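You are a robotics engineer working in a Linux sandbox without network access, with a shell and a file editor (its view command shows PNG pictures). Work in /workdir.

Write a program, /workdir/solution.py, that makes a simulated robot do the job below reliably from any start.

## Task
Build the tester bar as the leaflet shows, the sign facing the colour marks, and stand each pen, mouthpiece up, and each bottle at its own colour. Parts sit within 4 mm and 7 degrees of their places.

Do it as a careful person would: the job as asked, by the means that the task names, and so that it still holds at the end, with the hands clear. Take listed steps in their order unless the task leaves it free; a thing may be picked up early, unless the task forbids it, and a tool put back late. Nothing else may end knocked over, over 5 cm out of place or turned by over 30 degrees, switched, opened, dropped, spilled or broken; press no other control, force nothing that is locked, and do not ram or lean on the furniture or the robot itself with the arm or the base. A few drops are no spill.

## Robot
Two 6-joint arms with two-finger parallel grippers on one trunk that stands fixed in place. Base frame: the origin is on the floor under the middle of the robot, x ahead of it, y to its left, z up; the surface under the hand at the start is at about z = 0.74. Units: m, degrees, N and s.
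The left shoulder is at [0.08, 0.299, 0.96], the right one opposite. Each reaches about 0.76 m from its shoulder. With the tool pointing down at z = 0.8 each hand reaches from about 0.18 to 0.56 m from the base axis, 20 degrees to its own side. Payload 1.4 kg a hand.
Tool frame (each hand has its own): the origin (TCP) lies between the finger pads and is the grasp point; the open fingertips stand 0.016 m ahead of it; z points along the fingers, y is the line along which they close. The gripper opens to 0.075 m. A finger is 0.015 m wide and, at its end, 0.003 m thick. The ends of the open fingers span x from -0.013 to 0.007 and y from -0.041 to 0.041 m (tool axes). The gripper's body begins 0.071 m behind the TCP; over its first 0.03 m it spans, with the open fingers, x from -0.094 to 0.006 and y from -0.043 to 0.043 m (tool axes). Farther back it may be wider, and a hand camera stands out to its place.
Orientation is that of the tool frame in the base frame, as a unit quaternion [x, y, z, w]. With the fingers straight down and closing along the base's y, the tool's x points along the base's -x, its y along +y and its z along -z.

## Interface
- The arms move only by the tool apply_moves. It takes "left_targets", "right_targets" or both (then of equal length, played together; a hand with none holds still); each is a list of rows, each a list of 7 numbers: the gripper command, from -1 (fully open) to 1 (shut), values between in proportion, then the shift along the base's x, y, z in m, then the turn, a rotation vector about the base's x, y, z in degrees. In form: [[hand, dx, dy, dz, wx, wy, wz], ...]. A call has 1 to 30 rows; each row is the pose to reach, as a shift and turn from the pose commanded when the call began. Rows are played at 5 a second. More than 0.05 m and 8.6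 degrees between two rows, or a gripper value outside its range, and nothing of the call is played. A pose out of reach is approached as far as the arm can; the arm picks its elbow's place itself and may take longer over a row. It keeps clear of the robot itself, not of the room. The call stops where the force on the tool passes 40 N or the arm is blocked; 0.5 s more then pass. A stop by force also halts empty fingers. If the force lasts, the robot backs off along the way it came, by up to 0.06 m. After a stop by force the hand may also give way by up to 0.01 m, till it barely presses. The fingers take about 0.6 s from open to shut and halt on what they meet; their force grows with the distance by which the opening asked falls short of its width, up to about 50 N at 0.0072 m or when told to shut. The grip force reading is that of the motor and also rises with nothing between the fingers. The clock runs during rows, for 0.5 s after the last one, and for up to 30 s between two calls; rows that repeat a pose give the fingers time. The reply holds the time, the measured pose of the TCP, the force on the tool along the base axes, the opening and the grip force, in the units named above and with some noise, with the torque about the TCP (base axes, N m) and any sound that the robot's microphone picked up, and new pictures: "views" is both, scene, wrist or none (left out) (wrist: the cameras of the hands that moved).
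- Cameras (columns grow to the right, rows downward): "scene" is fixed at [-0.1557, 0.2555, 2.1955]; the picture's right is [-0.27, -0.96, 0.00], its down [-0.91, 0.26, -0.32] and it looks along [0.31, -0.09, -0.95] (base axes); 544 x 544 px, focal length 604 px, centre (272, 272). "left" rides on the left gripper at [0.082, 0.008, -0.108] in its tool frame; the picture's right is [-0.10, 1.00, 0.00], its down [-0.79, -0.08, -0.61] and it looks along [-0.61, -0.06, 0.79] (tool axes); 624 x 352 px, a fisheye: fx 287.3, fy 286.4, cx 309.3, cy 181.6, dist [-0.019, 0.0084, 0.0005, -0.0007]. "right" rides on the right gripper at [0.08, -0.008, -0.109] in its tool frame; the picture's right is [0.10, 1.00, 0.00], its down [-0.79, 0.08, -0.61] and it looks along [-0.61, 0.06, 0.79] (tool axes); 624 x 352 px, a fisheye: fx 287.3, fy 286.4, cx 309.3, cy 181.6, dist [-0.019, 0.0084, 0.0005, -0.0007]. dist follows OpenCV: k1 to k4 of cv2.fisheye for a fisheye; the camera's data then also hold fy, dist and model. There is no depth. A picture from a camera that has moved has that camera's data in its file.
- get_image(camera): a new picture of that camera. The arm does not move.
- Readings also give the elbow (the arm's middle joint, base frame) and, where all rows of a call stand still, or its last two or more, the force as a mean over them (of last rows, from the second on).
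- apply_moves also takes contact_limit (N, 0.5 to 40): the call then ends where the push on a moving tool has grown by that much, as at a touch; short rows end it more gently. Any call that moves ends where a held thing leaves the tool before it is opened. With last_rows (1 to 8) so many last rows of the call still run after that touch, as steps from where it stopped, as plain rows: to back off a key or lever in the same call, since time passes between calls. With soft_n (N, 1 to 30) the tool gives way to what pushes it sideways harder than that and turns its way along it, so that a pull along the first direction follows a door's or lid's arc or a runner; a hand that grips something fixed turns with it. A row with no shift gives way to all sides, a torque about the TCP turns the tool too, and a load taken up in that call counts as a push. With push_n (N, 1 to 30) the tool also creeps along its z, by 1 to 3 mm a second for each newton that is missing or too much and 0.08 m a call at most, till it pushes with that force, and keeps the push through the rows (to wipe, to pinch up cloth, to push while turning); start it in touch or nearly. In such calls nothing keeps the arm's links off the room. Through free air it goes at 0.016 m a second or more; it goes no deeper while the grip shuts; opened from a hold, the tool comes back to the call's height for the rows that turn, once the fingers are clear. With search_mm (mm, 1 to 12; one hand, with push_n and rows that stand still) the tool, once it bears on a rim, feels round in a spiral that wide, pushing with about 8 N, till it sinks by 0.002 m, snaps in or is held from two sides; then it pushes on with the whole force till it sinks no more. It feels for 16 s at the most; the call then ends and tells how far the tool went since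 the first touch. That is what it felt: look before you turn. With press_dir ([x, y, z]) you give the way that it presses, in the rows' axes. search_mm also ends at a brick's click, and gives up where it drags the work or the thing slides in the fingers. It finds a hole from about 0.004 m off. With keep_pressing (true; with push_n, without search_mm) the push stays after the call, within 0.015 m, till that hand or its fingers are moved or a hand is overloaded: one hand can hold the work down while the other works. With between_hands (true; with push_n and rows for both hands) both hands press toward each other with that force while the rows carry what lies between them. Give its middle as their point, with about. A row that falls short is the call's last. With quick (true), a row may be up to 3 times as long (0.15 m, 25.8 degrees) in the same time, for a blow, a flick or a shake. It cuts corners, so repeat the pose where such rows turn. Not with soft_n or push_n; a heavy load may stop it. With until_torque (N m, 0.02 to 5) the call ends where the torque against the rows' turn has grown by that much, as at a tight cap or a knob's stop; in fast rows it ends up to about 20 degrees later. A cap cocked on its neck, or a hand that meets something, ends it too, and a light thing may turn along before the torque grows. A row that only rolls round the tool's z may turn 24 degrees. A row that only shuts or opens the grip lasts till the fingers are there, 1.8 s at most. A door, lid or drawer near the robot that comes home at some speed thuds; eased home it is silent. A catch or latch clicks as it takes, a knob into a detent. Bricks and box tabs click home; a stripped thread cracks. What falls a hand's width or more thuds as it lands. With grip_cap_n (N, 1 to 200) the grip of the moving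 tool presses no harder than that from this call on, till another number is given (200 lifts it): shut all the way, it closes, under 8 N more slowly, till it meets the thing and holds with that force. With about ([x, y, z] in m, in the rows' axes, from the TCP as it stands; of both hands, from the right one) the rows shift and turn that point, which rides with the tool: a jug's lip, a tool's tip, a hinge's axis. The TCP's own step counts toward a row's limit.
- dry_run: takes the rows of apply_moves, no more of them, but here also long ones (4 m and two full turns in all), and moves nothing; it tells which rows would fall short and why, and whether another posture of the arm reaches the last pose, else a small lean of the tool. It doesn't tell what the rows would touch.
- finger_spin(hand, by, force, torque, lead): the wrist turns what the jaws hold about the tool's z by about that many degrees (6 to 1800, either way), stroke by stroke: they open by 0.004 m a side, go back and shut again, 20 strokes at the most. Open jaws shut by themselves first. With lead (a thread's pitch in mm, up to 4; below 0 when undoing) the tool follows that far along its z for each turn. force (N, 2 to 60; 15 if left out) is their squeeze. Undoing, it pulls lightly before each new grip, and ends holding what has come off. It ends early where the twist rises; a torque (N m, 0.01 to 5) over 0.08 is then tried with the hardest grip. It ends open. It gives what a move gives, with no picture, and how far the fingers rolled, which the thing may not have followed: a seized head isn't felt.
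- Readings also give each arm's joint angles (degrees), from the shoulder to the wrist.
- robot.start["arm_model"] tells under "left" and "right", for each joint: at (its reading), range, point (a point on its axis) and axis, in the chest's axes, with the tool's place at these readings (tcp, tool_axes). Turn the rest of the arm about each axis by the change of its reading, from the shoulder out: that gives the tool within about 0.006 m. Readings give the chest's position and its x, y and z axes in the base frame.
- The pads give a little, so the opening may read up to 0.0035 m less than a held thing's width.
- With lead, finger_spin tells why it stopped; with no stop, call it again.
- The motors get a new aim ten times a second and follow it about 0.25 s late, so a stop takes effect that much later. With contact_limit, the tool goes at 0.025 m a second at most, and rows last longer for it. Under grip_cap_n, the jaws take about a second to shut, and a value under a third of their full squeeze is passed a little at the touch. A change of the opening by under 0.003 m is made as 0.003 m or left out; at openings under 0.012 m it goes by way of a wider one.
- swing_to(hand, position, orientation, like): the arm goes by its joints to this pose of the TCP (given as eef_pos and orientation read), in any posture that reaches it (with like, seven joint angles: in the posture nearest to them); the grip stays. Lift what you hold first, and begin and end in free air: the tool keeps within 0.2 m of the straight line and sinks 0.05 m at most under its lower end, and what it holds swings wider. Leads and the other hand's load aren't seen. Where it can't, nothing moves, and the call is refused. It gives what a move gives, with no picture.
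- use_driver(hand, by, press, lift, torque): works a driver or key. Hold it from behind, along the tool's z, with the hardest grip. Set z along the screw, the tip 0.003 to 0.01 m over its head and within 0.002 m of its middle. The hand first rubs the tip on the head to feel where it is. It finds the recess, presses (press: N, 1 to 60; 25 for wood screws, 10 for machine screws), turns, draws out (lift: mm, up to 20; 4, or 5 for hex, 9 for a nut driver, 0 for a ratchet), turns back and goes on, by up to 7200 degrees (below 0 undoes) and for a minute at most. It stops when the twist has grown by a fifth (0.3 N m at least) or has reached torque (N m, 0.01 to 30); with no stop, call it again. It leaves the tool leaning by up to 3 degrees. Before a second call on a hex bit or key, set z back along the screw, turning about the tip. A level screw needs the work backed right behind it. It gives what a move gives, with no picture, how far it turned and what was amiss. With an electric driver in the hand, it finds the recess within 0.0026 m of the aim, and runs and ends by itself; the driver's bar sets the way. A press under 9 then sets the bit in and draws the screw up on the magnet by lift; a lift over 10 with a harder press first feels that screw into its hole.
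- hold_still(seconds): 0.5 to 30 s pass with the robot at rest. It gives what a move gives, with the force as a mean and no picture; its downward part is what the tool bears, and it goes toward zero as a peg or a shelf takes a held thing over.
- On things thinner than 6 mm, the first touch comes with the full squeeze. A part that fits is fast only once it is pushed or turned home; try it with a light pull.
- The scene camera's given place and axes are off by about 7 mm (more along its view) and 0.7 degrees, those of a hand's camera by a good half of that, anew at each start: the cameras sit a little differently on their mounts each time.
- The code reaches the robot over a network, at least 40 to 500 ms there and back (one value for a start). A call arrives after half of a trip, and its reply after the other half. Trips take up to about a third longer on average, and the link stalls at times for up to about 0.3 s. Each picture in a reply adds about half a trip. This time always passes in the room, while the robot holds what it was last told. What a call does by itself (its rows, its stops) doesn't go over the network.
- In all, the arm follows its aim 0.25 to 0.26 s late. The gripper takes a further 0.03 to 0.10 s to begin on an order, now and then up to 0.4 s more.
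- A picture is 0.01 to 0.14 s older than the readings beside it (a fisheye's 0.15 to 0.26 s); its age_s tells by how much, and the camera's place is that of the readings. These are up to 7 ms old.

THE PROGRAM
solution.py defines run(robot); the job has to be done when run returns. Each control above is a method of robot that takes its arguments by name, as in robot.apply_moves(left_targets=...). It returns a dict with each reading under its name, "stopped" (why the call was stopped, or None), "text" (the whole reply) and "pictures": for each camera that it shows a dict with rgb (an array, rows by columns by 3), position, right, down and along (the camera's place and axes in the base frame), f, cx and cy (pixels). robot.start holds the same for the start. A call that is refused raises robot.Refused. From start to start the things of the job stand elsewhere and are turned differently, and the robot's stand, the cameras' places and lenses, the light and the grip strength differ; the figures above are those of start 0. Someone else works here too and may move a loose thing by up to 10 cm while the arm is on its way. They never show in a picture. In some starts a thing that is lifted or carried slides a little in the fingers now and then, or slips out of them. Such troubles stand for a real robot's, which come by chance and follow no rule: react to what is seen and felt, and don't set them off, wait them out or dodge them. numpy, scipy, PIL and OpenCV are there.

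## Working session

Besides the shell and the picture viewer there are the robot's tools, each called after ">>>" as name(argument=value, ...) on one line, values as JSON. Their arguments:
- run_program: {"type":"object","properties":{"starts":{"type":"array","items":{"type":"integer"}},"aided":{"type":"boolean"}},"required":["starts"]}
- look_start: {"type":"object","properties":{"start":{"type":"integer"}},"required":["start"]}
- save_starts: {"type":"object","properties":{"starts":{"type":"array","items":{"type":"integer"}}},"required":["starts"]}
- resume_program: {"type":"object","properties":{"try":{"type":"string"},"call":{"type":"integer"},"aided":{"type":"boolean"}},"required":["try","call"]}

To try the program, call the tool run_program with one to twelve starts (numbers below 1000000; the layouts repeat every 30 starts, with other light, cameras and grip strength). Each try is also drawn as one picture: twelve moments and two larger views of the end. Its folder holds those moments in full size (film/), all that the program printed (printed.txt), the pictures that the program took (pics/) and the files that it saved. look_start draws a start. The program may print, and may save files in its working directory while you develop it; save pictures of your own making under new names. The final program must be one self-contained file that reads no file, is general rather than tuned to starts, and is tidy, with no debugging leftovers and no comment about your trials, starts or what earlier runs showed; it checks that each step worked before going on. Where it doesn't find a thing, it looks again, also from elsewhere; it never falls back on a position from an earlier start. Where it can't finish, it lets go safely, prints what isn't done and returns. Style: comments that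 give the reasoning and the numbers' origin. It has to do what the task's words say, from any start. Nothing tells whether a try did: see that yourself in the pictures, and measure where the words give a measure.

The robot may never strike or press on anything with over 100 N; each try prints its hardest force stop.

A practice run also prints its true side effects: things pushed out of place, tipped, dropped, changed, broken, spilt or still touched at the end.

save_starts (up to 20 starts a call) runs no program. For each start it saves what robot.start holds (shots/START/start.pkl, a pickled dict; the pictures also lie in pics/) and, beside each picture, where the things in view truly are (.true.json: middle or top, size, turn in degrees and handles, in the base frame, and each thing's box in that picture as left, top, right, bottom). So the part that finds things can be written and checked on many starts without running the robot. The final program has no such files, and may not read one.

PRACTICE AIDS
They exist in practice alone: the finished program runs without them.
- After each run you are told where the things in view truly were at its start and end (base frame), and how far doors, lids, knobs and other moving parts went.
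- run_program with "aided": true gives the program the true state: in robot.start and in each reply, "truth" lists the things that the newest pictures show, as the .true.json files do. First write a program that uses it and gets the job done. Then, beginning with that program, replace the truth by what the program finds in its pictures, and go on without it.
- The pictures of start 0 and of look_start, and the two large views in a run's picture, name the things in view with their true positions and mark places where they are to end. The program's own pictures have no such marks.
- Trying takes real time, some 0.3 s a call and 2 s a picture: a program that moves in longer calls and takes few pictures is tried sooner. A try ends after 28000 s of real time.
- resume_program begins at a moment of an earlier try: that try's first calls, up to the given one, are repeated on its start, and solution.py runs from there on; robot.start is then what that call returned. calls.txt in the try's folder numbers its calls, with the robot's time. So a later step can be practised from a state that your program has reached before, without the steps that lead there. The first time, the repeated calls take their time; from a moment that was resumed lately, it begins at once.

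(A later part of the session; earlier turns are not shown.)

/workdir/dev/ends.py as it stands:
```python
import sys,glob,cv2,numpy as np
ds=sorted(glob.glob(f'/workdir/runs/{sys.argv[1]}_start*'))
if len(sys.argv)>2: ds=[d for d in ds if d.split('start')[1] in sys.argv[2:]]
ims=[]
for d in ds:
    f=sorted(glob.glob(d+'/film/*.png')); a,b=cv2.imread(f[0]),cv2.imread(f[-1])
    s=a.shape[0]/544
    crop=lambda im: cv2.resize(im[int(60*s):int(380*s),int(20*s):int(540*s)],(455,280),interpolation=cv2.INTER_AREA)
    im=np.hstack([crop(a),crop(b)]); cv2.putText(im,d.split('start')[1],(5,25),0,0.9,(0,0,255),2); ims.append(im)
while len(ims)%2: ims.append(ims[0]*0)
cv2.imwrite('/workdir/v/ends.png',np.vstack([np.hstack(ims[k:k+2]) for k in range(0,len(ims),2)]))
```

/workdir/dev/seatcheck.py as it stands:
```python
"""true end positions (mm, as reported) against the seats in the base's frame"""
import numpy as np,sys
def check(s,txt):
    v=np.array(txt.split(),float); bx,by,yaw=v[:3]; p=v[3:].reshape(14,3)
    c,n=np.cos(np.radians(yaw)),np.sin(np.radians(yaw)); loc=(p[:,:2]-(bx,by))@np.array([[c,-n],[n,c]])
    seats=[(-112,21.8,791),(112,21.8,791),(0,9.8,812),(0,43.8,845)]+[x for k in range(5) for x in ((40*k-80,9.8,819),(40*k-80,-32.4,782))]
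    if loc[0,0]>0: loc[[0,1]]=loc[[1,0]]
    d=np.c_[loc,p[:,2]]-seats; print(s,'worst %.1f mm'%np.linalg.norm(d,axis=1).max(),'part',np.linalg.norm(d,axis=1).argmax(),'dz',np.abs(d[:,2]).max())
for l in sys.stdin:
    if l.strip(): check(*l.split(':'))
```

View /workdir/v/ends_a.png

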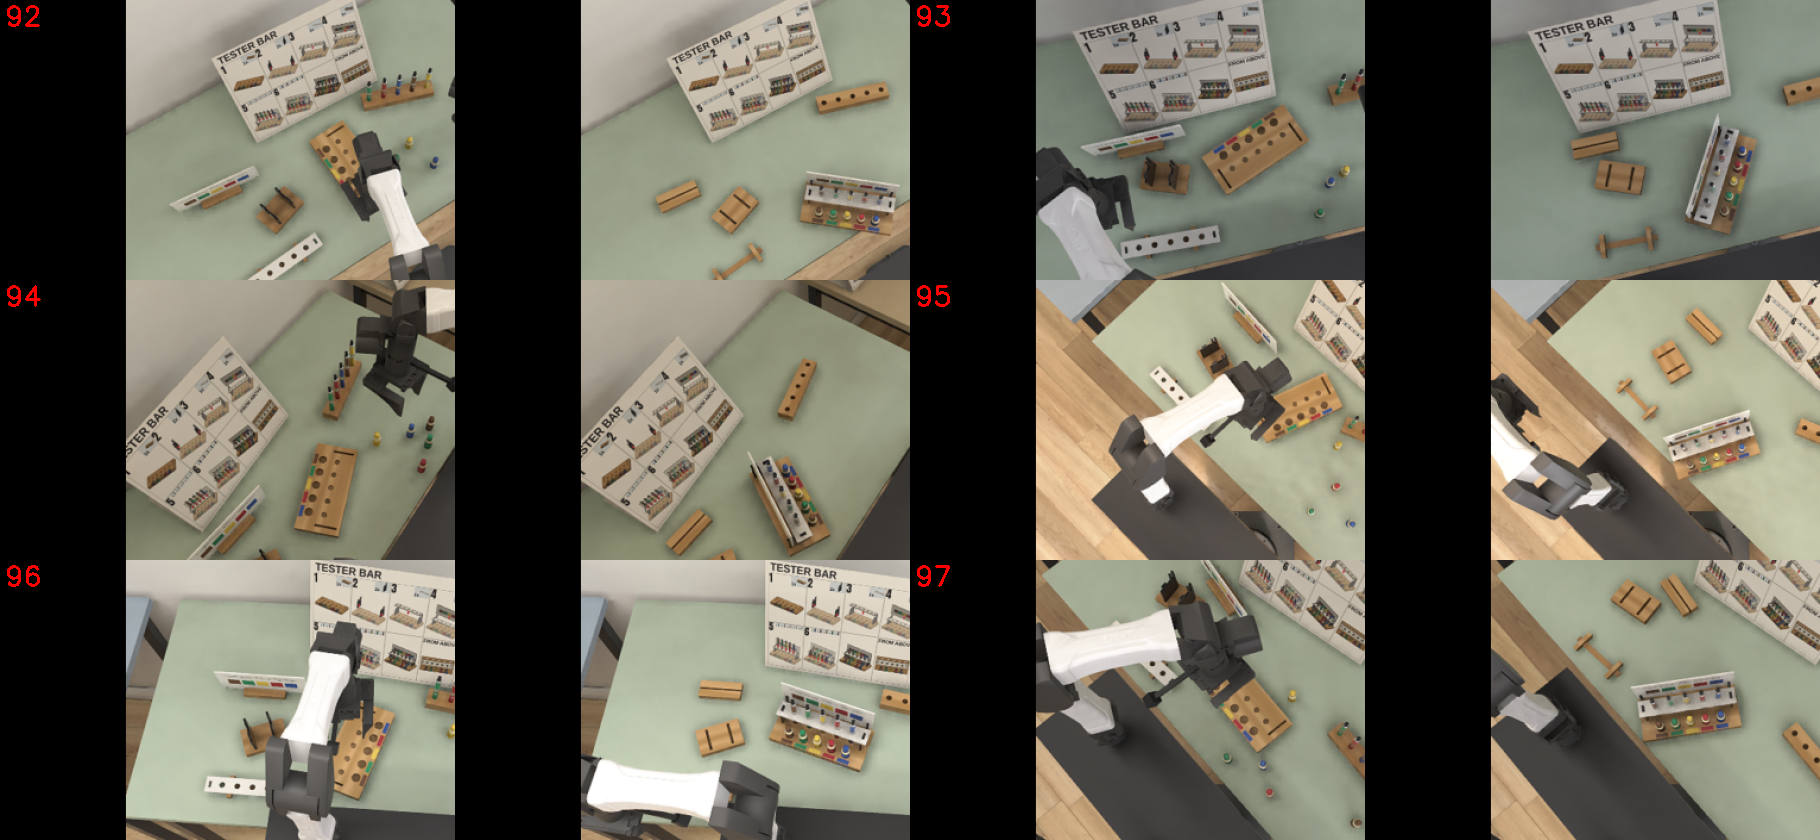

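View /workdir/v/ends_b.png

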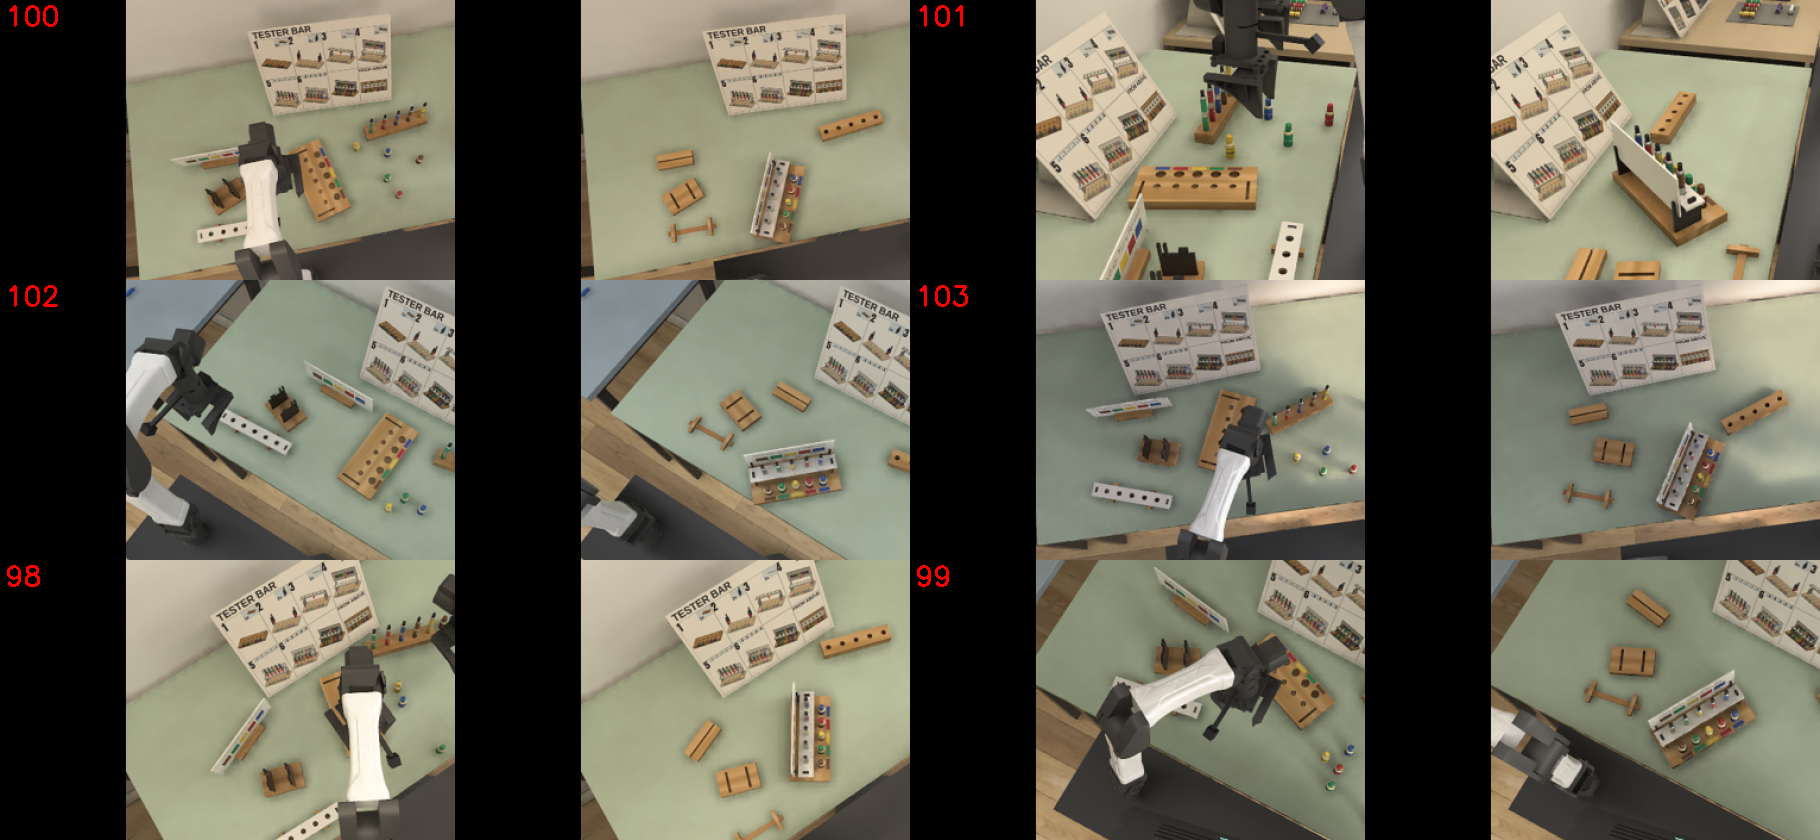

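```bash
cd /workdir && cmp solution.py sol_047.py && grep -n -i -E "open\(|pickle|truth|DEBUG|import " solution.py; python3 - <<'E'
import tokenize,ast
out=[]
for t in tokenize.generate_tokens(open('/workdir/solution.py').readline):
    if t.type==tokenize.COMMENT and '------' not in t.string: out.append((t.start[0],t.string))
for n,s in out:
    if n<1030: print(n,s[:170])
E
```

```text
8:import collections
9:import contextlib
10:import functools
11:import itertools
13:import cv2
14:import numpy as np
15:from scipy.optimize import linear_sum_assignment
16:from scipy.sparse import coo_matrix
17:from scipy.sparse.csgraph import dijkstra
18:from scipy.spatial import ConvexHull
19:from scipy.spatial.distance import cdist
20:from scipy.spatial.transform import Rotation
24 # given with the robot's data; refined from the pictures
106 # fingers straight down, closing along y
116 # Link lengths and joint ranges are those of robot.start["arm_model"], turned into the posture
117 # with the upper arm upright, the forearm level and the tool down. The third of the seven
118 # joint readings belongs to no joint and is left out.
122 # The elbow is straight at 14 degrees; near there a millimetre takes degrees, so 26 counts as its limit.
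125 # how far it may go beyond that
202 # Sizes are in mm, measured from the hand cameras' pictures. Colours are typical RGB values;
203 # only their ratios are used, so the light and the camera's cast do not matter.
208 # in the leaflet's order
209 # stands for a colour that has not been read yet
212 # from hole to hole
228 # whether its colour tells the part's flavour
235 # point, step along the edge, the two faces' normals
255 # 20 corners, 0.6 % out, straddle the true circle
287 # chamfered tip
320 # round things darken toward their outline and so look a little thinner
343 # the title and the darker drawings
345 # the steps' numbers
350 # The finger's sections from its tip back: tool z, the span in tool x, the thickness.
409 # takes the grain off
412 # the fisheye's image circle ends some 305 px from its middle
463 # where its six unknowns sit in the filter, if it has any
559 # the light comes from above
560 # Schlick's rule for the share that a smooth face mirrors
578 # Outlines and sharp creases count, but not the far edge of a face so aslant that it mirrors the room.
582 # Thin them out evenly to one in 4 px, as nearer ones would tell the same.
589 # Rays on the edge and to both sides of it tell whether it is hidden and what borders it.
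595 # too near a nearer outline
598 # faint edges often drown in shade
613 # Grain makes slopes of up to about 3 levels a pixel; beyond 20, more is no surer.
660 # half of the thing is enough to know it by
680 # black marks the patch's pixels in the rendering
696 # a thing in its place shows 0.7 or more of its edges; by chance some 0.3 are met
796 # Neighbouring points share their errors, so each counts as if it were 1 px unsure,
797 # and misses of more than a third of the reach count for little.
811 # misfits are not to pull any more
859 # more than shade does
863 # the camera's gain and cast
865 # a few pixels make no clear vote
877 # its print has the more detail
880 # A template holds as long as the line of sight changes by no more than some 7 degrees.
892 # two things cannot stand on one spot
910 # a thing's template scores 0.55 or more on the thing, and below 0.4 on the rest of the room
911 # of the things that repeat themselves along their length
912 # How parts can stand or lie on the table. A flat sign is too wide for the fingers, so it is not sought.
938 # The scene camera's error (7 mm, and 0.7 degrees over 1.4 m) shifts all that it sees alike.
939 # So the camera and the things hang on one frame, and a closer look at one corrects them all.
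944 # The stands' holes are 12 mm deep or more and leave the parts a play of some 2 degrees.
962 # facing the robot, or turned by up to so many degrees
990 # it stands behind the things to be reached
997 # that only counts as an obstacle, so its best match will do
1000 # Large things go first, as they hide false matches. One bottle may pass for another, so the surest come next
1001 # and the brown one last: its dull pattern suits them all.
1029 # Both were measured: the first by pressing on the table, the second in steps of 0.1 degrees.
```

>>> run_program(starts=[104,105,106,107,108,109,110,111,112,113,114,115])

```text
start 104: the program ran to its end; ended at 1064 s after 562 calls; force stops 0; side effects: none; picture: runs/049_start104/film.png
truly, at the start (base frame, m): tester bar base middle [0.376, 0.156, 0.751], turned 99.0 degrees; side panel middle [0.42, 0.499, 0.79], turned -85.0 degrees; side panel middle [0.424, 0.439, 0.79], turned -85.0 degrees; pen shelf middle [0.271, 0.474, 0.757], turned -72.0 degrees; sign middle [0.564, 0.481, 0.79], turned -86.0 degrees; brown tester pen middle [0.55, -0.132, 0.81], turned 110.0 degrees; tobacco tester bottle middle [0.441, -0.278, 0.771], turned 86.0 degrees; green tester pen middle [0.503, -0.005, 0.81], turned 110.0 degrees; menthol tester bottle middle [0.315, -0.077, 0.771], turned 30.0 degrees; yellow tester pen middle [0.565, -0.174, 0.81], turned 110.0 degrees; vanilla tester bottle middle [0.377, -0.051, 0.771], turned 152.0 degrees; red tester pen middle [0.519, -0.048, 0.81], turned 110.0 degrees; cherry tester bottle middle [0.308, -0.141, 0.771], turned 11.0 degrees; blue tester pen middle [0.534, -0.09, 0.81], turned 110.0 degrees; blueberry tester bottle middle [0.383, -0.176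, 0.771], turned -25.0 degrees; shelf rest middle [0.271, 0.474, 0.747], turned -72.0 degrees
truly, at the end (base frame, m): tester bar base middle [0.377, 0.156, 0.751], turned -33.0 degrees; side panel middle [0.296, 0.236, 0.791], turned -33.0 degrees; side panel middle [0.483, 0.113, 0.791], turned -33.0 degrees; pen shelf middle [0.382, 0.165, 0.812], turned 147.0 degrees; sign middle [0.402, 0.193, 0.845], turned -33.0 degrees; brown tester pen middle [0.315, 0.207, 0.819], turned 159.0 degrees; tobacco tester bottle middle [0.293, 0.173, 0.782], turned 143.0 degrees; green tester pen middle [0.349, 0.186, 0.819], turned 159.0 degrees; menthol tester bottle middle [0.326, 0.15, 0.782], turned 26.0 degrees; yellow tester pen middle [0.382, 0.164, 0.819], turned 147.0 degrees; vanilla tester bottle middle [0.36, 0.129, 0.782], turned 172.0 degrees; red tester pen middle [0.416, 0.142, 0.819], turned 159.0 degrees; cherry tester bottle middle [0.393, 0.107, 0.782], turned 8.0 degrees; blue tester pen middle [0.449, 0.12, 0.819], turned 159.0 degrees; blueberry tester bottle middle [0.427, 0.085, 0.782], turned 8.0 degrees; shelf rest middle [0.271, 0.474, 0.747], turned -72.0 degrees
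all parts are in their places

start 105: the program ran to its end; ended at 1078 s after 520 calls; force stops 0; side effects: none; picture: runs/049_start105/film.png
truly, at the start (base frame, m): tester bar base middle [0.464, 0.15, 0.751], turned -167.0 degrees; side panel middle [0.448, 0.403, 0.79], turned -72.0 degrees; side panel middle [0.466, 0.346, 0.79], turned -72.0 degrees; pen shelf middle [0.296, 0.457, 0.757], turned -89.0 degrees; sign middle [0.568, 0.484, 0.79], turned -76.0 degrees; brown tester pen middle [0.607, -0.153, 0.81], turned 102.0 degrees; tobacco tester bottle middle [0.443, -0.28, 0.771], turned 20.0 degrees; green tester pen middle [0.579, -0.021, 0.81], turned 102.0 degrees; menthol tester bottle middle [0.296, -0.081, 0.771], turned 84.0 degrees; yellow tester pen middle [0.616, -0.197, 0.81], turned 102.0 degrees; vanilla tester bottle middle [0.557, 0.033, 0.771], turned 94.0 degrees; red tester pen middle [0.589, -0.065, 0.81], turned 102.0 degrees; cherry tester bottle middle [0.308, -0.142, 0.771], turned 60.0 degrees; blue tester pen middle [0.598, -0.109, 0.81], turned 102.0 degrees; blueberry tester bottle middle [0.367, -0.032, 0.771], turned -148.0 degrees; panel block middle [0.457, 0.374, 0.749], turned -72.0 degrees
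truly, at the end (base frame, m): tester bar base middle [0.367, 0.149, 0.751], turned -35.0 degrees; side panel middle [0.288, 0.231, 0.791], turned -35.0 degrees; side panel middle [0.471, 0.102, 0.791], turned -35.0 degrees; pen shelf middle [0.373, 0.157, 0.812], turned 145.0 degrees; sign middle [0.392, 0.185, 0.845], turned -35.0 degrees; brown tester pen middle [0.307, 0.203, 0.819], turned 157.0 degrees; tobacco tester bottle middle [0.283, 0.168, 0.782], turned 75.0 degrees; green tester pen middle [0.34, 0.18, 0.819], turned 156.0 degrees; menthol tester bottle middle [0.316, 0.146, 0.782], turned 67.0 degrees; yellow tester pen middle [0.372, 0.157, 0.819], turned 144.0 degrees; vanilla tester bottle middle [0.348, 0.123, 0.782], turned 112.0 degrees; red tester pen middle [0.405, 0.134, 0.819], turned 157.0 degrees; cherry tester bottle middle [0.381, 0.1, 0.782], turned 55.0 degrees; blue tester pen middle [0.437, 0.111, 0.819], turned 157.0 degrees; blueberry tester bottle middle [0.413, 0.077, 0.783], turned -129.0 degrees; shelf rest middle [0.296, 0.457, 0.747], turned -89.0 degrees
the base has moved
all parts are in their places

start 106: the program ran to its end; ended at 1231 s after 599 calls; force stops 0; side effects: none; picture: runs/049_start106/film.png
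truly, at the start (base frame, m): tester bar base middle [0.394, 0.285, 0.751], turned -5.0 degrees; side panel middle [0.405, 0.53, 0.79], turned -62.0 degrees; side panel middle [0.434, 0.477, 0.79], turned -62.0 degrees; pen shelf middle [0.271, 0.538, 0.757], turned -107.0 degrees; sign middle [0.526, 0.536, 0.79], turned -87.0 degrees; brown tester pen middle [0.576, -0.092, 0.81], turned 115.0 degrees; tobacco tester bottle middle [0.357, -0.178, 0.771], turned 72.0 degrees; green tester pen middle [0.518, 0.03, 0.81], turned 115.0 degrees; menthol tester bottle middle [0.379, 0.018, 0.771], turned 158.0 degrees; yellow tester pen middle [0.595, -0.132, 0.81], turned 115.0 degrees; vanilla tester bottle middle [0.394, 0.119, 0.771], turned 61.0 degrees; red tester pen middle [0.538, -0.01, 0.81], turned 115.0 degrees; cherry tester bottle middle [0.256, 0.005, 0.771], turned -131.0 degrees; blue tester pen middle [0.557, -0.051, 0.81], turned 115.0 degrees; blueberry tester bottle middle [0.447, -0.028, 0.771], turned -77.0 degrees; panel block middle [0.419, 0.503, 0.749], turned -62.0 degrees
truly, at the end (base frame, m): tester bar base middle [0.351, 0.204, 0.751], turned -23.0 degrees; side panel middle [0.257, 0.268, 0.791], turned -23.0 degrees; side panel middle [0.462, 0.179, 0.791], turned -23.0 degrees; pen shelf middle [0.355, 0.213, 0.812], turned 157.0 degrees; sign middle [0.368, 0.244, 0.845], turned -23.0 degrees; brown tester pen middle [0.281, 0.244, 0.819], turned 169.0 degrees; tobacco tester bottle middle [0.265, 0.207, 0.782], turned 102.0 degrees; green tester pen middle [0.318, 0.228, 0.819], turned 168.0 degrees; menthol tester bottle middle [0.302, 0.191, 0.782], turned 178.0 degrees; yellow tester pen middle [0.354, 0.213, 0.819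], turned 168.0 degrees; vanilla tester bottle middle [0.338, 0.175, 0.782], turned 43.0 degrees; red tester pen middle [0.391, 0.197, 0.819], turned 168.0 degrees; cherry tester bottle middle [0.375, 0.159, 0.782], turned -137.0 degrees; blue tester pen middle [0.428, 0.181, 0.819], turned 179.0 degrees; blueberry tester bottle middle [0.412, 0.143, 0.782], turned -46.0 degrees; shelf rest middle [0.271, 0.538, 0.747], turned -107.0 degrees
all parts are in their places

start 107: the program ran to its end; ended at 1077 s after 534 calls; force stops 0; side effects: none; picture: runs/049_start107/film.png
truly, at the start (base frame, m): tester bar base middle [0.388, 0.11, 0.751], turned 105.0 degrees; side panel middle [0.473, 0.395, 0.79], turned -91.0 degrees; side panel middle [0.472, 0.335, 0.79], turned -91.0 degrees; pen shelf middle [0.38, 0.505, 0.757], turned -93.0 degrees; sign middle [0.588, 0.468, 0.79], turned -81.0 degrees; brown tester pen middle [0.579, -0.222, 0.81], turned 84.0 degrees; tobacco tester bottle middle [0.411, -0.278, 0.771], turned -18.0 degrees; green tester pen middle [0.594, -0.088, 0.81], turned 84.0 degrees; menthol tester bottle middle [0.284, -0.082, 0.771], turned 23.0 degrees; yellow tester pen middle [0.574, -0.267, 0.81], turned 84.0 degrees; vanilla tester bottle middle [0.613, 0.027, 0.771], turned 173.0 degrees; red tester pen middle [0.589, -0.133, 0.81], turned 84.0 degrees; cherry tester bottle middle [0.394, -0.143, 0.771], turned -75.0 degrees; blue tester pen middle [0.584, -0.177, 0.81], turned 84.0 degrees; blueberry tester bottle middle [0.507, -0.069, 0.771], turned -3.0 degrees; panel block middle [0.473, 0.365, 0.749], turned -91.0 degrees
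truly, at the end (base frame, m): tester bar base middle [0.367, 0.148, 0.751], turned -31.0 degrees; side panel middle [0.282, 0.225, 0.791], turned -31.0 degrees; side panel middle [0.474, 0.109, 0.791], turned -31.0 degrees; pen shelf middle [0.372, 0.157, 0.812], turned 149.0 degrees; sign middle [0.39, 0.186, 0.845], turned -31.0 degrees; brown tester pen middle [0.303, 0.197, 0.819], turned 161.0 degrees; tobacco tester bottle middle [0.282, 0.163, 0.782], turned 40.0 degrees; green tester pen middle [0.338, 0.178, 0.819], turned 160.0 degrees; menthol tester bottle middle [0.316, 0.142, 0.782], turned 10.0 degrees; yellow tester pen middle [0.372, 0.157, 0.819], turned 137.0 degrees; vanilla tester bottle middle [0.351, 0.121, 0.782], turned -165.0 degrees; red tester pen middle [0.406, 0.136, 0.819], turned 161.0 degrees; cherry tester bottle middle [0.384, 0.1, 0.782], turned -40.0 degrees; blue tester pen middle [0.441, 0.115, 0.819], turned 171.0 degrees; blueberry tester bottle middle [0.419, 0.08, 0.782], turned 32.0 degrees; shelf rest middle [0.38, 0.505, 0.747], turned -93.0 degrees
all parts are in their places

start 108: the program ran to its end; ended at 1044 s after 586 calls; force stops 0; side effects: none; picture: runs/049_start108/film.png
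truly, at the start (base frame, m): tester bar base middle [0.377, 0.093, 0.751], turned -153.0 degrees; side panel middle [0.413, 0.393, 0.79], turned -96.0 degrees; side panel middle [0.407, 0.334, 0.79], turned -96.0 degrees; pen shelf middle [0.281, 0.371, 0.757], turned -112.0 degrees; sign middle [0.576, 0.343, 0.79], turned -75.0 degrees; brown tester pen middle [0.508, -0.181, 0.81], turned 126.0 degrees; tobacco tester bottle middle [0.296, -0.378, 0.771], turned 114.0 degrees; green tester pen middle [0.428, -0.072, 0.81], turned 126.0 degrees; menthol tester bottle middle [0.27, -0.147, 0.771], turned -145.0 degrees; yellow tester pen middle [0.535, -0.218, 0.81], turned 126.0 degrees; vanilla tester bottle middle [0.301, -0.206, 0.771], turned -122.0 degrees; red tester pen middle [0.455, -0.109, 0.81], turned 126.0 degrees; cherry tester bottle middle [0.23, -0.237, 0.771], turned -149.0 degrees; blue tester pen middle [0.482, -0.145, 0.81], turned 126.0 degrees; blueberry tester bottle middle [0.347, -0.201, 0.771], turned 126.0 degrees; pen block middle [0.482, -0.145, 0.754], turned -54.0 degrees
truly, at the end (base frame, m): tester bar base middle [0.377, 0.114, 0.751], turned -43.0 degrees; side panel middle [0.31, 0.206, 0.791], turned -43.0 degrees; side panel middle [0.474, 0.054, 0.791], turned -43.0 degrees; pen shelf middle [0.384, 0.122, 0.812], turned 137.0 degrees; sign middle [0.406, 0.146, 0.845], turned -43.0 degrees; brown tester pen middle [0.326, 0.175, 0.819], turned 148.0 degrees; tobacco tester bottle middle [0.297, 0.144, 0.782], turned -138.0 degrees; green tester pen middle [0.354, 0.148, 0.819], turned 149.0 degrees; menthol tester bottle middle [0.327, 0.118, 0.782], turned -170.0 degrees; yellow tester pen middle [0.384, 0.121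, 0.819], turned 161.0 degrees; vanilla tester bottle middle [0.356, 0.09, 0.782], turned -134.0 degrees; red tester pen middle [0.413, 0.094, 0.819], turned 149.0 degrees; cherry tester bottle middle [0.384, 0.063, 0.782], turned -19.0 degrees; blue tester pen middle [0.442, 0.066, 0.819], turned 160.0 degrees; blueberry tester bottle middle [0.414, 0.036, 0.782], turned 126.0 degrees; shelf rest middle [0.281, 0.371, 0.747], turned -112.0 degrees
the fingers missed the red bottle
all parts are in their places

start 109: the program ran to its end; ended at 1228 s after 730 calls; force stops 0; side effects: none; picture: runs/049_start109/film.png
truly, at the start (base frame, m): tester bar base middle [0.351, 0.228, 0.751], turned 10.0 degrees; side panel middle [0.353, 0.526, 0.79], turned -84.0 degrees; side panel middle [0.359, 0.466, 0.79], turned -84.0 degrees; pen shelf middle [0.228, 0.46, 0.757], turned -99.0 degrees; sign middle [0.443, 0.468, 0.79], turned -92.0 degrees; brown tester pen middle [0.509, -0.124, 0.81], turned 104.0 degrees; tobacco tester bottle middle [0.399, -0.175, 0.771], turned -16.0 degrees; green tester pen middle [0.476, 0.007, 0.81], turned 104.0 degrees; menthol tester bottle middle [0.227, -0.146, 0.771], turned 7.0 degrees; yellow tester pen middle [0.52, -0.167, 0.81], turned 104.0 degrees; vanilla tester bottle middle [0.398, -0.07, 0.771], turned -87.0 degrees; red tester pen middle [0.487, -0.036, 0.81], turned 104.0 degrees; cherry tester bottle middle [0.393, -0.228, 0.771], turned -31.0 degrees; blue tester pen middle [0.498, -0.08, 0.81], turned 104.0 degrees; blueberry tester bottle middle [0.198, -0.068, 0.771], turned -151.0 degrees; shelf rest middle [0.228, 0.46, 0.747], turned -99.0 degrees
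truly, at the end (base frame, m): tester bar base middle [0.339, 0.182, 0.751], turned -26.0 degrees; side panel middle [0.248, 0.251, 0.791], turned -26.0 degrees; side panel middle [0.449, 0.154, 0.791], turned -26.0 degrees; pen shelf middle [0.343, 0.192, 0.812], turned 154.0 degrees; sign middle [0.359, 0.222, 0.845], turned -26.0 degrees; brown tester pen middle [0.271, 0.227, 0.819], turned 166.0 degrees; tobacco tester bottle middle [0.253, 0.188, 0.782], turned 34.0 degrees; green tester pen middle [0.307, 0.208, 0.819], turned 166.0 degrees; menthol tester bottle middle [0.289, 0.171, 0.782], turned -13.0 degrees; yellow tester pen middle [0.343, 0.191, 0.819], turned 155.0 degrees; vanilla tester bottle middle [0.325, 0.153, 0.782], turned -59.0 degrees; red tester pen middle [0.379, 0.174, 0.82], turned 167.0 degrees; cherry tester bottle middle [0.361, 0.135, 0.782], turned 21.0 degrees; blue tester pen middle [0.416, 0.157, 0.819], turned 166.0 degrees; blueberry tester bottle middle [0.397, 0.118, 0.782], turned 153.0 degrees; shelf rest middle [0.228, 0.46, 0.747], turned -99.0 degrees
the side panel does not go in
the right arm stopped: a row fell short
all parts are in their places

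start 110: the program ran to its end; ended at 1135 s after 539 calls; force stops 0; side effects: none; picture: runs/049_start110/film.png
truly, at the start (base frame, m): tester bar base middle [0.466, 0.16, 0.751], turned -160.0 degrees; side panel middle [0.468, 0.475, 0.79], turned -113.0 degrees; side panel middle [0.444, 0.42, 0.79], turned -113.0 degrees; pen shelf middle [0.324, 0.434, 0.757], turned -72.0 degrees; sign middle [0.581, 0.463, 0.79], turned -92.0 degrees; brown tester pen middle [0.599, -0.166, 0.81], turned 88.0 degrees; tobacco tester bottle middle [0.398, -0.247, 0.771], turned 81.0 degrees; green tester pen middle [0.603, -0.031, 0.81], turned 88.0 degrees; menthol tester bottle middle [0.391, -0.071, 0.771], turned 133.0 degrees; yellow tester pen middle [0.598, -0.211, 0.81], turned 88.0 degrees; vanilla tester bottle middle [0.495, 0.002, 0.771], turned -96.0 degrees; red tester pen middle [0.602, -0.076, 0.81], turned 88.0 degrees; cherry tester bottle middle [0.38, -0.195, 0.771], turned -83.0 degrees; blue tester pen middle [0.601, -0.121, 0.81], turned 88.0 degrees; blueberry tester bottle middle [0.448, -0.044, 0.771], turned 26.0 degrees; shelf rest middle [0.324, 0.434, 0.747], turned -72.0 degrees
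truly, at the end (base frame, m): tester bar base middle [0.352, 0.173, 0.751], turned -34.0 degrees; side panel middle [0.272, 0.255, 0.791], turned -34.0 degrees; side panel middle [0.457, 0.128, 0.791], turned -34.0 degrees; pen shelf middle [0.358, 0.181, 0.812], turned 146.0 degrees; sign middle [0.378, 0.209, 0.845], turned -34.0 degrees; brown tester pen middle [0.292, 0.226, 0.819], turned 157.0 degrees; tobacco tester bottle middle [0.269, 0.192, 0.782], turned 125.0 degrees; green tester pen middle [0.325, 0.203, 0.819], turned 145.0 degrees; menthol tester bottle middle [0.302, 0.169, 0.782], turned 153.0 degrees; yellow tester pen middle [0.357, 0.181, 0.819], turned 134.0 degrees; vanilla tester bottle middle [0.335, 0.147, 0.782], turned -77.0 degrees; red tester pen middle [0.392, 0.158, 0.819], turned 157.0 degrees; cherry tester bottle middle [0.368, 0.124, 0.782], turned -51.0 degrees; blue tester pen middle [0.423, 0.136, 0.819], turned 158.0 degrees; blueberry tester bottle middle [0.401, 0.102, 0.782], turned 46.0 degrees; shelf rest middle [0.324, 0.434, 0.747], turned -72.0 degrees
all parts are in their places

start 111: the program ran to its end; ended at 1081 s after 555 calls; force stops 0; side effects: none; picture: runs/049_start111/film.png
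truly, at the start (base frame, m): tester bar base middle [0.499, 0.22, 0.751], turned -135.0 degrees; side panel middle [0.514, 0.471, 0.79], turned -94.0 degrees; side panel middle [0.51, 0.411, 0.79], turned -94.0 degrees; pen shelf middle [0.374, 0.536, 0.757], turned -78.0 degrees; sign middle [0.64, 0.539, 0.79], turned -94.0 degrees; brown tester pen middle [0.639, -0.124, 0.81], turned 78.0 degrees; tobacco tester bottle middle [0.519, -0.118, 0.771], turned -64.0 degrees; green tester pen middle [0.668, 0.008, 0.81], turned 78.0 degrees; menthol tester bottle middle [0.404, 0.037, 0.771], turned 56.0 degrees; yellow tester pen middle [0.63, -0.168, 0.81], turned 78.0 degrees; vanilla tester bottle middle [0.485, 0.047, 0.771], turned 16.0 degrees; red tester pen middle [0.658, -0.036, 0.81], turned 78.0 degrees; cherry tester bottle middle [0.407, -0.143, 0.771], turned -145.0 degrees; blue tester pen middle [0.649, -0.08, 0.81], turned 78.0 degrees; blueberry tester bottle middle [0.445, -0.03, 0.771], turned -3.0 degrees; panel block middle [0.512, 0.441, 0.749], turned -94.0 degrees
truly, at the end (base frame, m): tester bar base middle [0.379, 0.204, 0.751], turned -54.0 degrees; side panel middle [0.332, 0.307, 0.791], turned -54.0 degrees; side panel middle [0.463, 0.125, 0.791], turned -54.0 degrees; pen shelf middle [0.388, 0.209, 0.812], turned 126.0 degrees; sign middle [0.415, 0.229, 0.845], turned -54.0 degrees; brown tester pen middle [0.341, 0.274, 0.819], turned 126.0 degrees; tobacco tester bottle middle [0.307, 0.25, 0.782], turned -43.0 degrees; green tester pen middle [0.364, 0.242, 0.819], turned 137.0 degrees; menthol tester bottle middle [0.33, 0.218, 0.782], turned 42.0 degrees; yellow tester pen middle [0.387, 0.209, 0.819], turned 102.0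 degrees; vanilla tester bottle middle [0.354, 0.185, 0.782], turned 15.0 degrees; red tester pen middle [0.411, 0.178, 0.819], turned 114.0 degrees; cherry tester bottle middle [0.377, 0.153, 0.782], turned -134.0 degrees; blue tester pen middle [0.435, 0.145, 0.819], turned 126.0 degrees; blueberry tester bottle middle [0.4, 0.121, 0.782], turned -4.0 degrees; shelf rest middle [0.374, 0.537, 0.747], turned -78.0 degrees
the base has moved
all parts are in their places

start 112: the program ran to its end; ended at 980 s after 543 calls; force stops 0; side effects: none; picture: runs/049_start112/film.png
truly, at the start (base frame, m): tester bar base middle [0.481, 0.095, 0.751], turned 144.0 degrees; side panel middle [0.444, 0.377, 0.79], turned -69.0 degrees; side panel middle [0.465, 0.321, 0.79], turned -69.0 degrees; pen shelf middle [0.326, 0.436, 0.757], turned -98.0 degrees; sign middle [0.582, 0.401, 0.79], turned -92.0 degrees; brown tester pen middle [0.559, -0.24, 0.81], turned 90.0 degrees; tobacco tester bottle middle [0.36, -0.338, 0.771], turned -19.0 degrees; green tester pen middle [0.56, -0.105, 0.81], turned 90.0 degrees; menthol tester bottle middle [0.339, -0.067, 0.771], turned 24.0 degrees; yellow tester pen middle [0.559, -0.285, 0.81], turned 90.0 degrees; vanilla tester bottle middle [0.405, -0.069, 0.771], turned -83.0 degrees; red tester pen middle [0.56, -0.15, 0.81], turned 90.0 degrees; cherry tester bottle middle [0.335, -0.246, 0.771], turned 152.0 degrees; blue tester pen middle [0.56, -0.195, 0.81], turned 90.0 degrees; blueberry tester bottle middle [0.451, -0.191, 0.771], turned 51.0 degrees; shelf rest middle [0.326, 0.436, 0.747], turned -98.0 degrees
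truly, at the end (base frame, m): tester bar base middle [0.348, 0.152, 0.751], turned -29.0 degrees; side panel middle [0.261, 0.226, 0.791], turned -29.0 degrees; side panel middle [0.456, 0.116, 0.791], turned -29.0 degrees; pen shelf middle [0.353, 0.161, 0.812], turned 151.0 degrees; sign middle [0.37, 0.19, 0.845], turned -29.0 degrees; brown tester pen middle [0.284, 0.201, 0.819], turned 162.0 degrees; tobacco tester bottle middle [0.262, 0.163, 0.782], turned 55.0 degrees; green tester pen middle [0.318, 0.18, 0.819], turned 162.0 degrees; menthol tester bottle middle [0.297, 0.143, 0.782], turned 37.0 degrees; yellow tester pen middle [0.352, 0.161, 0.819], turned 150.0 degrees; vanilla tester bottle middle [0.332, 0.125, 0.782], turned -57.0 degrees; red tester pen middle [0.387, 0.141, 0.819], turned 162.0 degrees; cherry tester bottle middle [0.367, 0.104, 0.782], turned 168.0 degrees; blue tester pen middle [0.422, 0.121, 0.819], turned 163.0 degrees; blueberry tester bottle middle [0.402, 0.085, 0.782], turned 101.0 degrees; shelf rest middle [0.326, 0.436, 0.747], turned -98.0 degrees
all parts are in their places

start 113: the program ran to its end; ended at 1080 s after 505 calls; force stops 0; side effects: none; picture: runs/049_start113/film.png
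truly, at the start (base frame, m): tester bar base middle [0.462, 0.143, 0.751], turned 12.0 degrees; side panel middle [0.423, 0.522, 0.79], turned -106.0 degrees; side panel middle [0.406, 0.464, 0.79], turned -106.0 degrees; pen shelf middle [0.258, 0.47, 0.757], turned -82.0 degrees; sign middle [0.55, 0.394, 0.79], turned -76.0 degrees; brown tester pen middle [0.549, -0.138, 0.81], turned 95.0 degrees; tobacco tester bottle middle [0.356, -0.284, 0.771], turned -7.0 degrees; green tester pen middle [0.538, -0.003, 0.81], turned 95.0 degrees; menthol tester bottle middle [0.327, -0.057, 0.771], turned 101.0 degrees; yellow tester pen middle [0.553, -0.183, 0.81], turned 95.0 degrees; vanilla tester bottle middle [0.274, 0.068, 0.771], turned -158.0 degrees; red tester pen middle [0.542, -0.048, 0.81], turned 95.0 degrees; cherry tester bottle middle [0.345, -0.201, 0.771], turned -155.0 degrees; blue tester pen middle [0.546, -0.093, 0.81], turned 95.0 degrees; blueberry tester bottle middle [0.448, -0.104, 0.771], turned 3.0 degrees; shelf rest middle [0.258, 0.47, 0.747], turned -82.0 degrees
truly, at the end (base frame, m): tester bar base middle [0.375, 0.145, 0.751], turned -32.0 degrees; side panel middle [0.291, 0.223, 0.791], turned -32.0 degrees; side panel middle [0.481, 0.105, 0.791], turned -32.0 degrees; pen shelf middle [0.38, 0.154, 0.812], turned 148.0 degrees; sign middle [0.398, 0.182, 0.845], turned -32.0 degrees; brown tester pen middle [0.312, 0.195, 0.819], turned 150.0 degrees; tobacco tester bottle middle [0.29, 0.161, 0.782], turned 53.0 degrees; green tester pen middle [0.346, 0.174, 0.819], turned 160.0 degrees; menthol tester bottle middle [0.324, 0.139, 0.782], turned 99.0 degrees; yellow tester pen middle [0.38, 0.153, 0.819], turned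 136.0 degrees; vanilla tester bottle middle [0.358, 0.117, 0.782], turned -172.0 degrees; red tester pen middle [0.414, 0.132, 0.819], turned 160.0 degrees; cherry tester bottle middle [0.393, 0.097, 0.782], turned -145.0 degrees; blue tester pen middle [0.448, 0.111, 0.819], turned 160.0 degrees; blueberry tester bottle middle [0.427, 0.076, 0.782], turned 37.0 degrees; shelf rest middle [0.257, 0.47, 0.747], turned -82.0 degrees
all parts are in their places

start 114: the program ran to its end; ended at 1247 s after 598 calls; force stops 0; side effects: none; picture: runs/049_start114/film.png
truly, at the start (base frame, m): tester bar base middle [0.445, 0.255, 0.751], turned 7.0 degrees; side panel middle [0.413, 0.44, 0.79], turned -94.0 degrees; side panel middle [0.409, 0.38, 0.79], turned -94.0 degrees; pen shelf middle [0.28, 0.508, 0.757], turned -106.0 degrees; sign middle [0.577, 0.501, 0.79], turned -88.0 degrees; brown tester pen middle [0.6, -0.1, 0.81], turned 102.0 degrees; tobacco tester bottle middle [0.389, -0.137, 0.771], turned 64.0 degrees; green tester pen middle [0.572, 0.032, 0.81], turned 102.0 degrees; menthol tester bottle middle [0.382, 0.078, 0.771], turned 1.0 degrees; yellow tester pen middle [0.609, -0.144, 0.81], turned 102.0 degrees; vanilla tester bottle middle [0.402, 0.014, 0.771], turned -149.0 degrees; red tester pen middle [0.582, -0.012, 0.81], turned 102.0 degrees; cherry tester bottle middle [0.236, -0.134, 0.771], turned 136.0 degrees; blue tester pen middle [0.591, -0.056, 0.81], turned 102.0 degrees; blueberry tester bottle middle [0.283, -0.06, 0.771], turned -9.0 degrees; panel block middle [0.411, 0.41, 0.749], turned -94.0 degrees
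truly, at the end (base frame, m): tester bar base middle [0.376, 0.223, 0.751], turned -32.0 degrees; side panel middle [0.292, 0.3, 0.791], turned -32.0 degrees; side panel middle [0.483, 0.183, 0.791], turned -32.0 degrees; pen shelf middle [0.381, 0.231, 0.812], turned 148.0 degrees; sign middle [0.399, 0.26, 0.845], turned -32.0 degrees; brown tester pen middle [0.312, 0.273, 0.819], turned 150.0 degrees; tobacco tester bottle middle [0.291, 0.237, 0.782], turned 99.0 degrees; green tester pen middle [0.347, 0.252, 0.819], turned -163.0 degrees; menthol tester bottle middle [0.325, 0.217, 0.782], turned 12.0 degrees; yellow tester pen middle [0.381, 0.231, 0.819], turned 149.0 degrees; vanilla tester bottle middle [0.359, 0.195, 0.782], turned -139.0 degrees; red tester pen middle [0.415, 0.21, 0.819], turned 160.0 degrees; cherry tester bottle middle [0.394, 0.175, 0.782], turned 109.0 degrees; blue tester pen middle [0.449, 0.189, 0.819], turned 171.0 degrees; blueberry tester bottle middle [0.428, 0.154, 0.782], turned -22.0 degrees; shelf rest middle [0.28, 0.508, 0.747], turned -106.0 degrees
all parts are in their places

start 115: the program ran to its end; ended at 977 s after 548 calls; force stops 0; side effects: none; picture: runs/049_start115/film.png
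truly, at the start (base frame, m): tester bar base middle [0.353, 0.149, 0.751], turned 6.0 degrees; side panel middle [0.433, 0.428, 0.79], turned -96.0 degrees; side panel middle [0.427, 0.369, 0.79], turned -96.0 degrees; pen shelf middle [0.261, 0.404, 0.757], turned -73.0 degrees; sign middle [0.561, 0.371, 0.79], turned -75.0 degrees; brown tester pen middle [0.602, -0.148, 0.81], turned 99.0 degrees; tobacco tester bottle middle [0.417, -0.177, 0.771], turned 87.0 degrees; green tester pen middle [0.58, -0.015, 0.81], turned 99.0 degrees; menthol tester bottle middle [0.303, -0.011, 0.771], turned -10.0 degrees; yellow tester pen middle [0.609, -0.193, 0.81], turned 99.0 degrees; vanilla tester bottle middle [0.477, -0.046, 0.771], turned -45.0 degrees; red tester pen middle [0.587, -0.06, 0.81], turned 99.0 degrees; cherry tester bottle middle [0.334, -0.123, 0.771], turned 116.0 degrees; blue tester pen middle [0.595, -0.104, 0.81], turned 99.0 degrees; blueberry tester bottle middle [0.379, -0.104, 0.771], turned 29.0 degrees; pen block middle [0.595, -0.104, 0.754], turned -81.0 degrees
truly, at the end (base frame, m): tester bar base middle [0.356, 0.132, 0.751], turned -29.0 degrees; side panel middle [0.269, 0.205, 0.791], turned -29.0 degrees; side panel middle [0.465, 0.098, 0.791], turned -28.0 degrees; pen shelf middle [0.361, 0.141, 0.812], turned 151.0 degrees; sign middle [0.378, 0.171, 0.845], turned -29.0 degrees; brown tester pen middle [0.291, 0.179, 0.82], turned 163.0 degrees; tobacco tester bottle middle [0.271, 0.142, 0.782], turned 135.0 degrees; green tester pen middle [0.325, 0.16, 0.819], turned 163.0 degrees; menthol tester bottle middle [0.306, 0.123, 0.782], turned -8.0 degrees; yellow tester pen middle [0.361, 0.141, 0.819], turned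 151.0 degrees; vanilla tester bottle middle [0.341, 0.105, 0.782], turned -20.0 degrees; red tester pen middle [0.396, 0.121, 0.819], turned 163.0 degrees; cherry tester bottle middle [0.376, 0.085, 0.782], turned 130.0 degrees; blue tester pen middle [0.431, 0.102, 0.819], turned 164.0 degrees; blueberry tester bottle middle [0.412, 0.066, 0.782], turned 55.0 degrees; shelf rest middle [0.261, 0.404, 0.747], turned -73.0 degrees
all parts are in their places
```

```bash
cd /workdir && python3 dev/seatcheck.py <<'E'
104: 377 156 -33 296 236 791 483 113 791 382 165 812 402 193 845 315 207 819 293 173 782 349 186 819 326 150 782 382 164 819 360 129 782 416 142 819 393 107 782 449 120 819 427 85 782
105: 367 149 -35 288 231 791 471 102 791 373 157 812 392 185 845 307 203 819 283 168 782 340 180 819 316 146 782 372 157 819 348 123 782 405 134 819 381 100 782 437 111 819 413 77 783
106: 351 204 -23 257 268 791 462 179 791 355 213 812 368 244 845 281 244 819 265 207 782 318 228 819 302 191 782 354 213 819 338 175 782 391 197 819 375 159 782 428 181 819 412 143 782
107: 367 148 -31 282 225 791 474 109 791 372 157 812 390 186 845 303 197 819 282 163 782 338 178 819 316 142 782 372 157 819 351 121 782 406 136 819 384 100 782 441 115 819 419 80 782
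108: 377 114 -43 310 206 791 474 54 791 384 122 812 406 146 845 326 175 819 297 144 782 354 148 819 327 118 782 384 121 819 356 90 782 413 94 819 384 63 782 442 66 819 414 36 782
109: 339 182 -26 248 251 791 449 154 791 343 192 812 359 222 845 271 227 819 253 188 782 307 208 819 289 171 782 343 191 819 325 153 782 379 174 820 361 135 782 416 157 819 397 118 782
110: 352 173 -34 272 255 791 457 128 791 358 181 812 378 209 845 292 226 819 269 192 782 325 203 819 302 169 782 357 181 819 335 147 782 392 158 819 368 124 782 423 136 819 401 102 782
111: 379 204 -54 332 307 791 463 125 791 388 209 812 415 229 845 341 274 819 307 250 782 364 242 819 330 218 782 387 209 819 354 185 782 411 178 819 377 153 782 435 145 819 400 121 782
112: 348 152 -29 261 226 791 456 116 791 353 161 812 370 190 845 284 201 819 262 163 782 318 180 819 297 143 782 352 161 819 332 125 782 387 141 819 367 104 782 422 121 819 402 85 782
113: 375 145 -32 291 223 791 481 105 791 380 154 812 398 182 845 312 195 819 290 161 782 346 174 819 324 139 782 380 153 819 358 117 782 414 132 819 393 97 782 448 111 819 427 76 782
114: 376 223 -32 292 300 791 483 183 791 381 231 812 399 260 845 312 273 819 291 237 782 347 252 819 325 217 782 381 231 819 359 195 782 415 210 819 394 175 782 449 189 819 428 154 782
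115: 356 132 -29 269 205 791 465 98 791 361 141 812 378 171 845 291 179 820 271 142 782 325 160 819 306 123 782 361 141 819 341 105 782 396 121 819 376 85 782 431 102 819 412 66 782
E
python3 dev/ends.py 049 104 105 106 107 108 109; cp v/ends.png v/ends_a.png; python3 dev/ends.py 049 110 111 112 113 114 115; cp v/ends.png v/ends_b.png; cmp solution.py sol_047.py && echo same; grep -n "hold_still\|swing" runs/049_start10[89]/calls.txt runs/048_start9[289]/calls.txt
```

```text
104 worst 1.3 mm part 0 dz 0.0
105 worst 1.4 mm part 13 dz 1.0
106 worst 1.6 mm part 5 dz 0.0
107 worst 1.6 mm part 5 dz 0.0
108 worst 1.4 mm part 7 dz 0.0
109 worst 1.5 mm part 1 dz 1.0
110 worst 1.8 mm part 5 dz 0.0
111 worst 1.3 mm part 1 dz 0.0
112 worst 2.0 mm part 4 dz 0.0
113 worst 1.6 mm part 13 dz 0.0
114 worst 1.6 mm part 13 dz 0.0
115 worst 2.1 mm part 13 dz 1.0
same
runs/049_start108/calls.txt:405:405 730.3 s hold_still
runs/049_start109/calls.txt:171:171 284.7 s hold_still
runs/049_start109/calls.txt:542:542 883.0 s swing_to
runs/049_start109/calls.txt:543:543 884.1 s hold_still
runs/048_start92/calls.txt:16:16 93.5 s hold_still
runs/048_start92/calls.txt:35:35 143.5 s hold_still
runs/048_start92/calls.txt:97:97 279.0 s hold_still
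runs/048_start92/calls.txt:99:99 284.5 s hold_still
runs/048_start92/calls.txt:114:114 307.8 s hold_still
runs/048_start92/calls.txt:140:140 369.3 s hold_still
runs/048_start92/calls.txt:171:171 440.3 s hold_still
runs/048_start98/calls.txt:28:28 105.3 s swing_to
runs/048_start98/calls.txt:29:29 106.3 s hold_still
runs/048_start99/calls.txt:128:128 277.2 s swing_to
runs/048_start99/calls.txt:129:129 278.3 s hold_still
```

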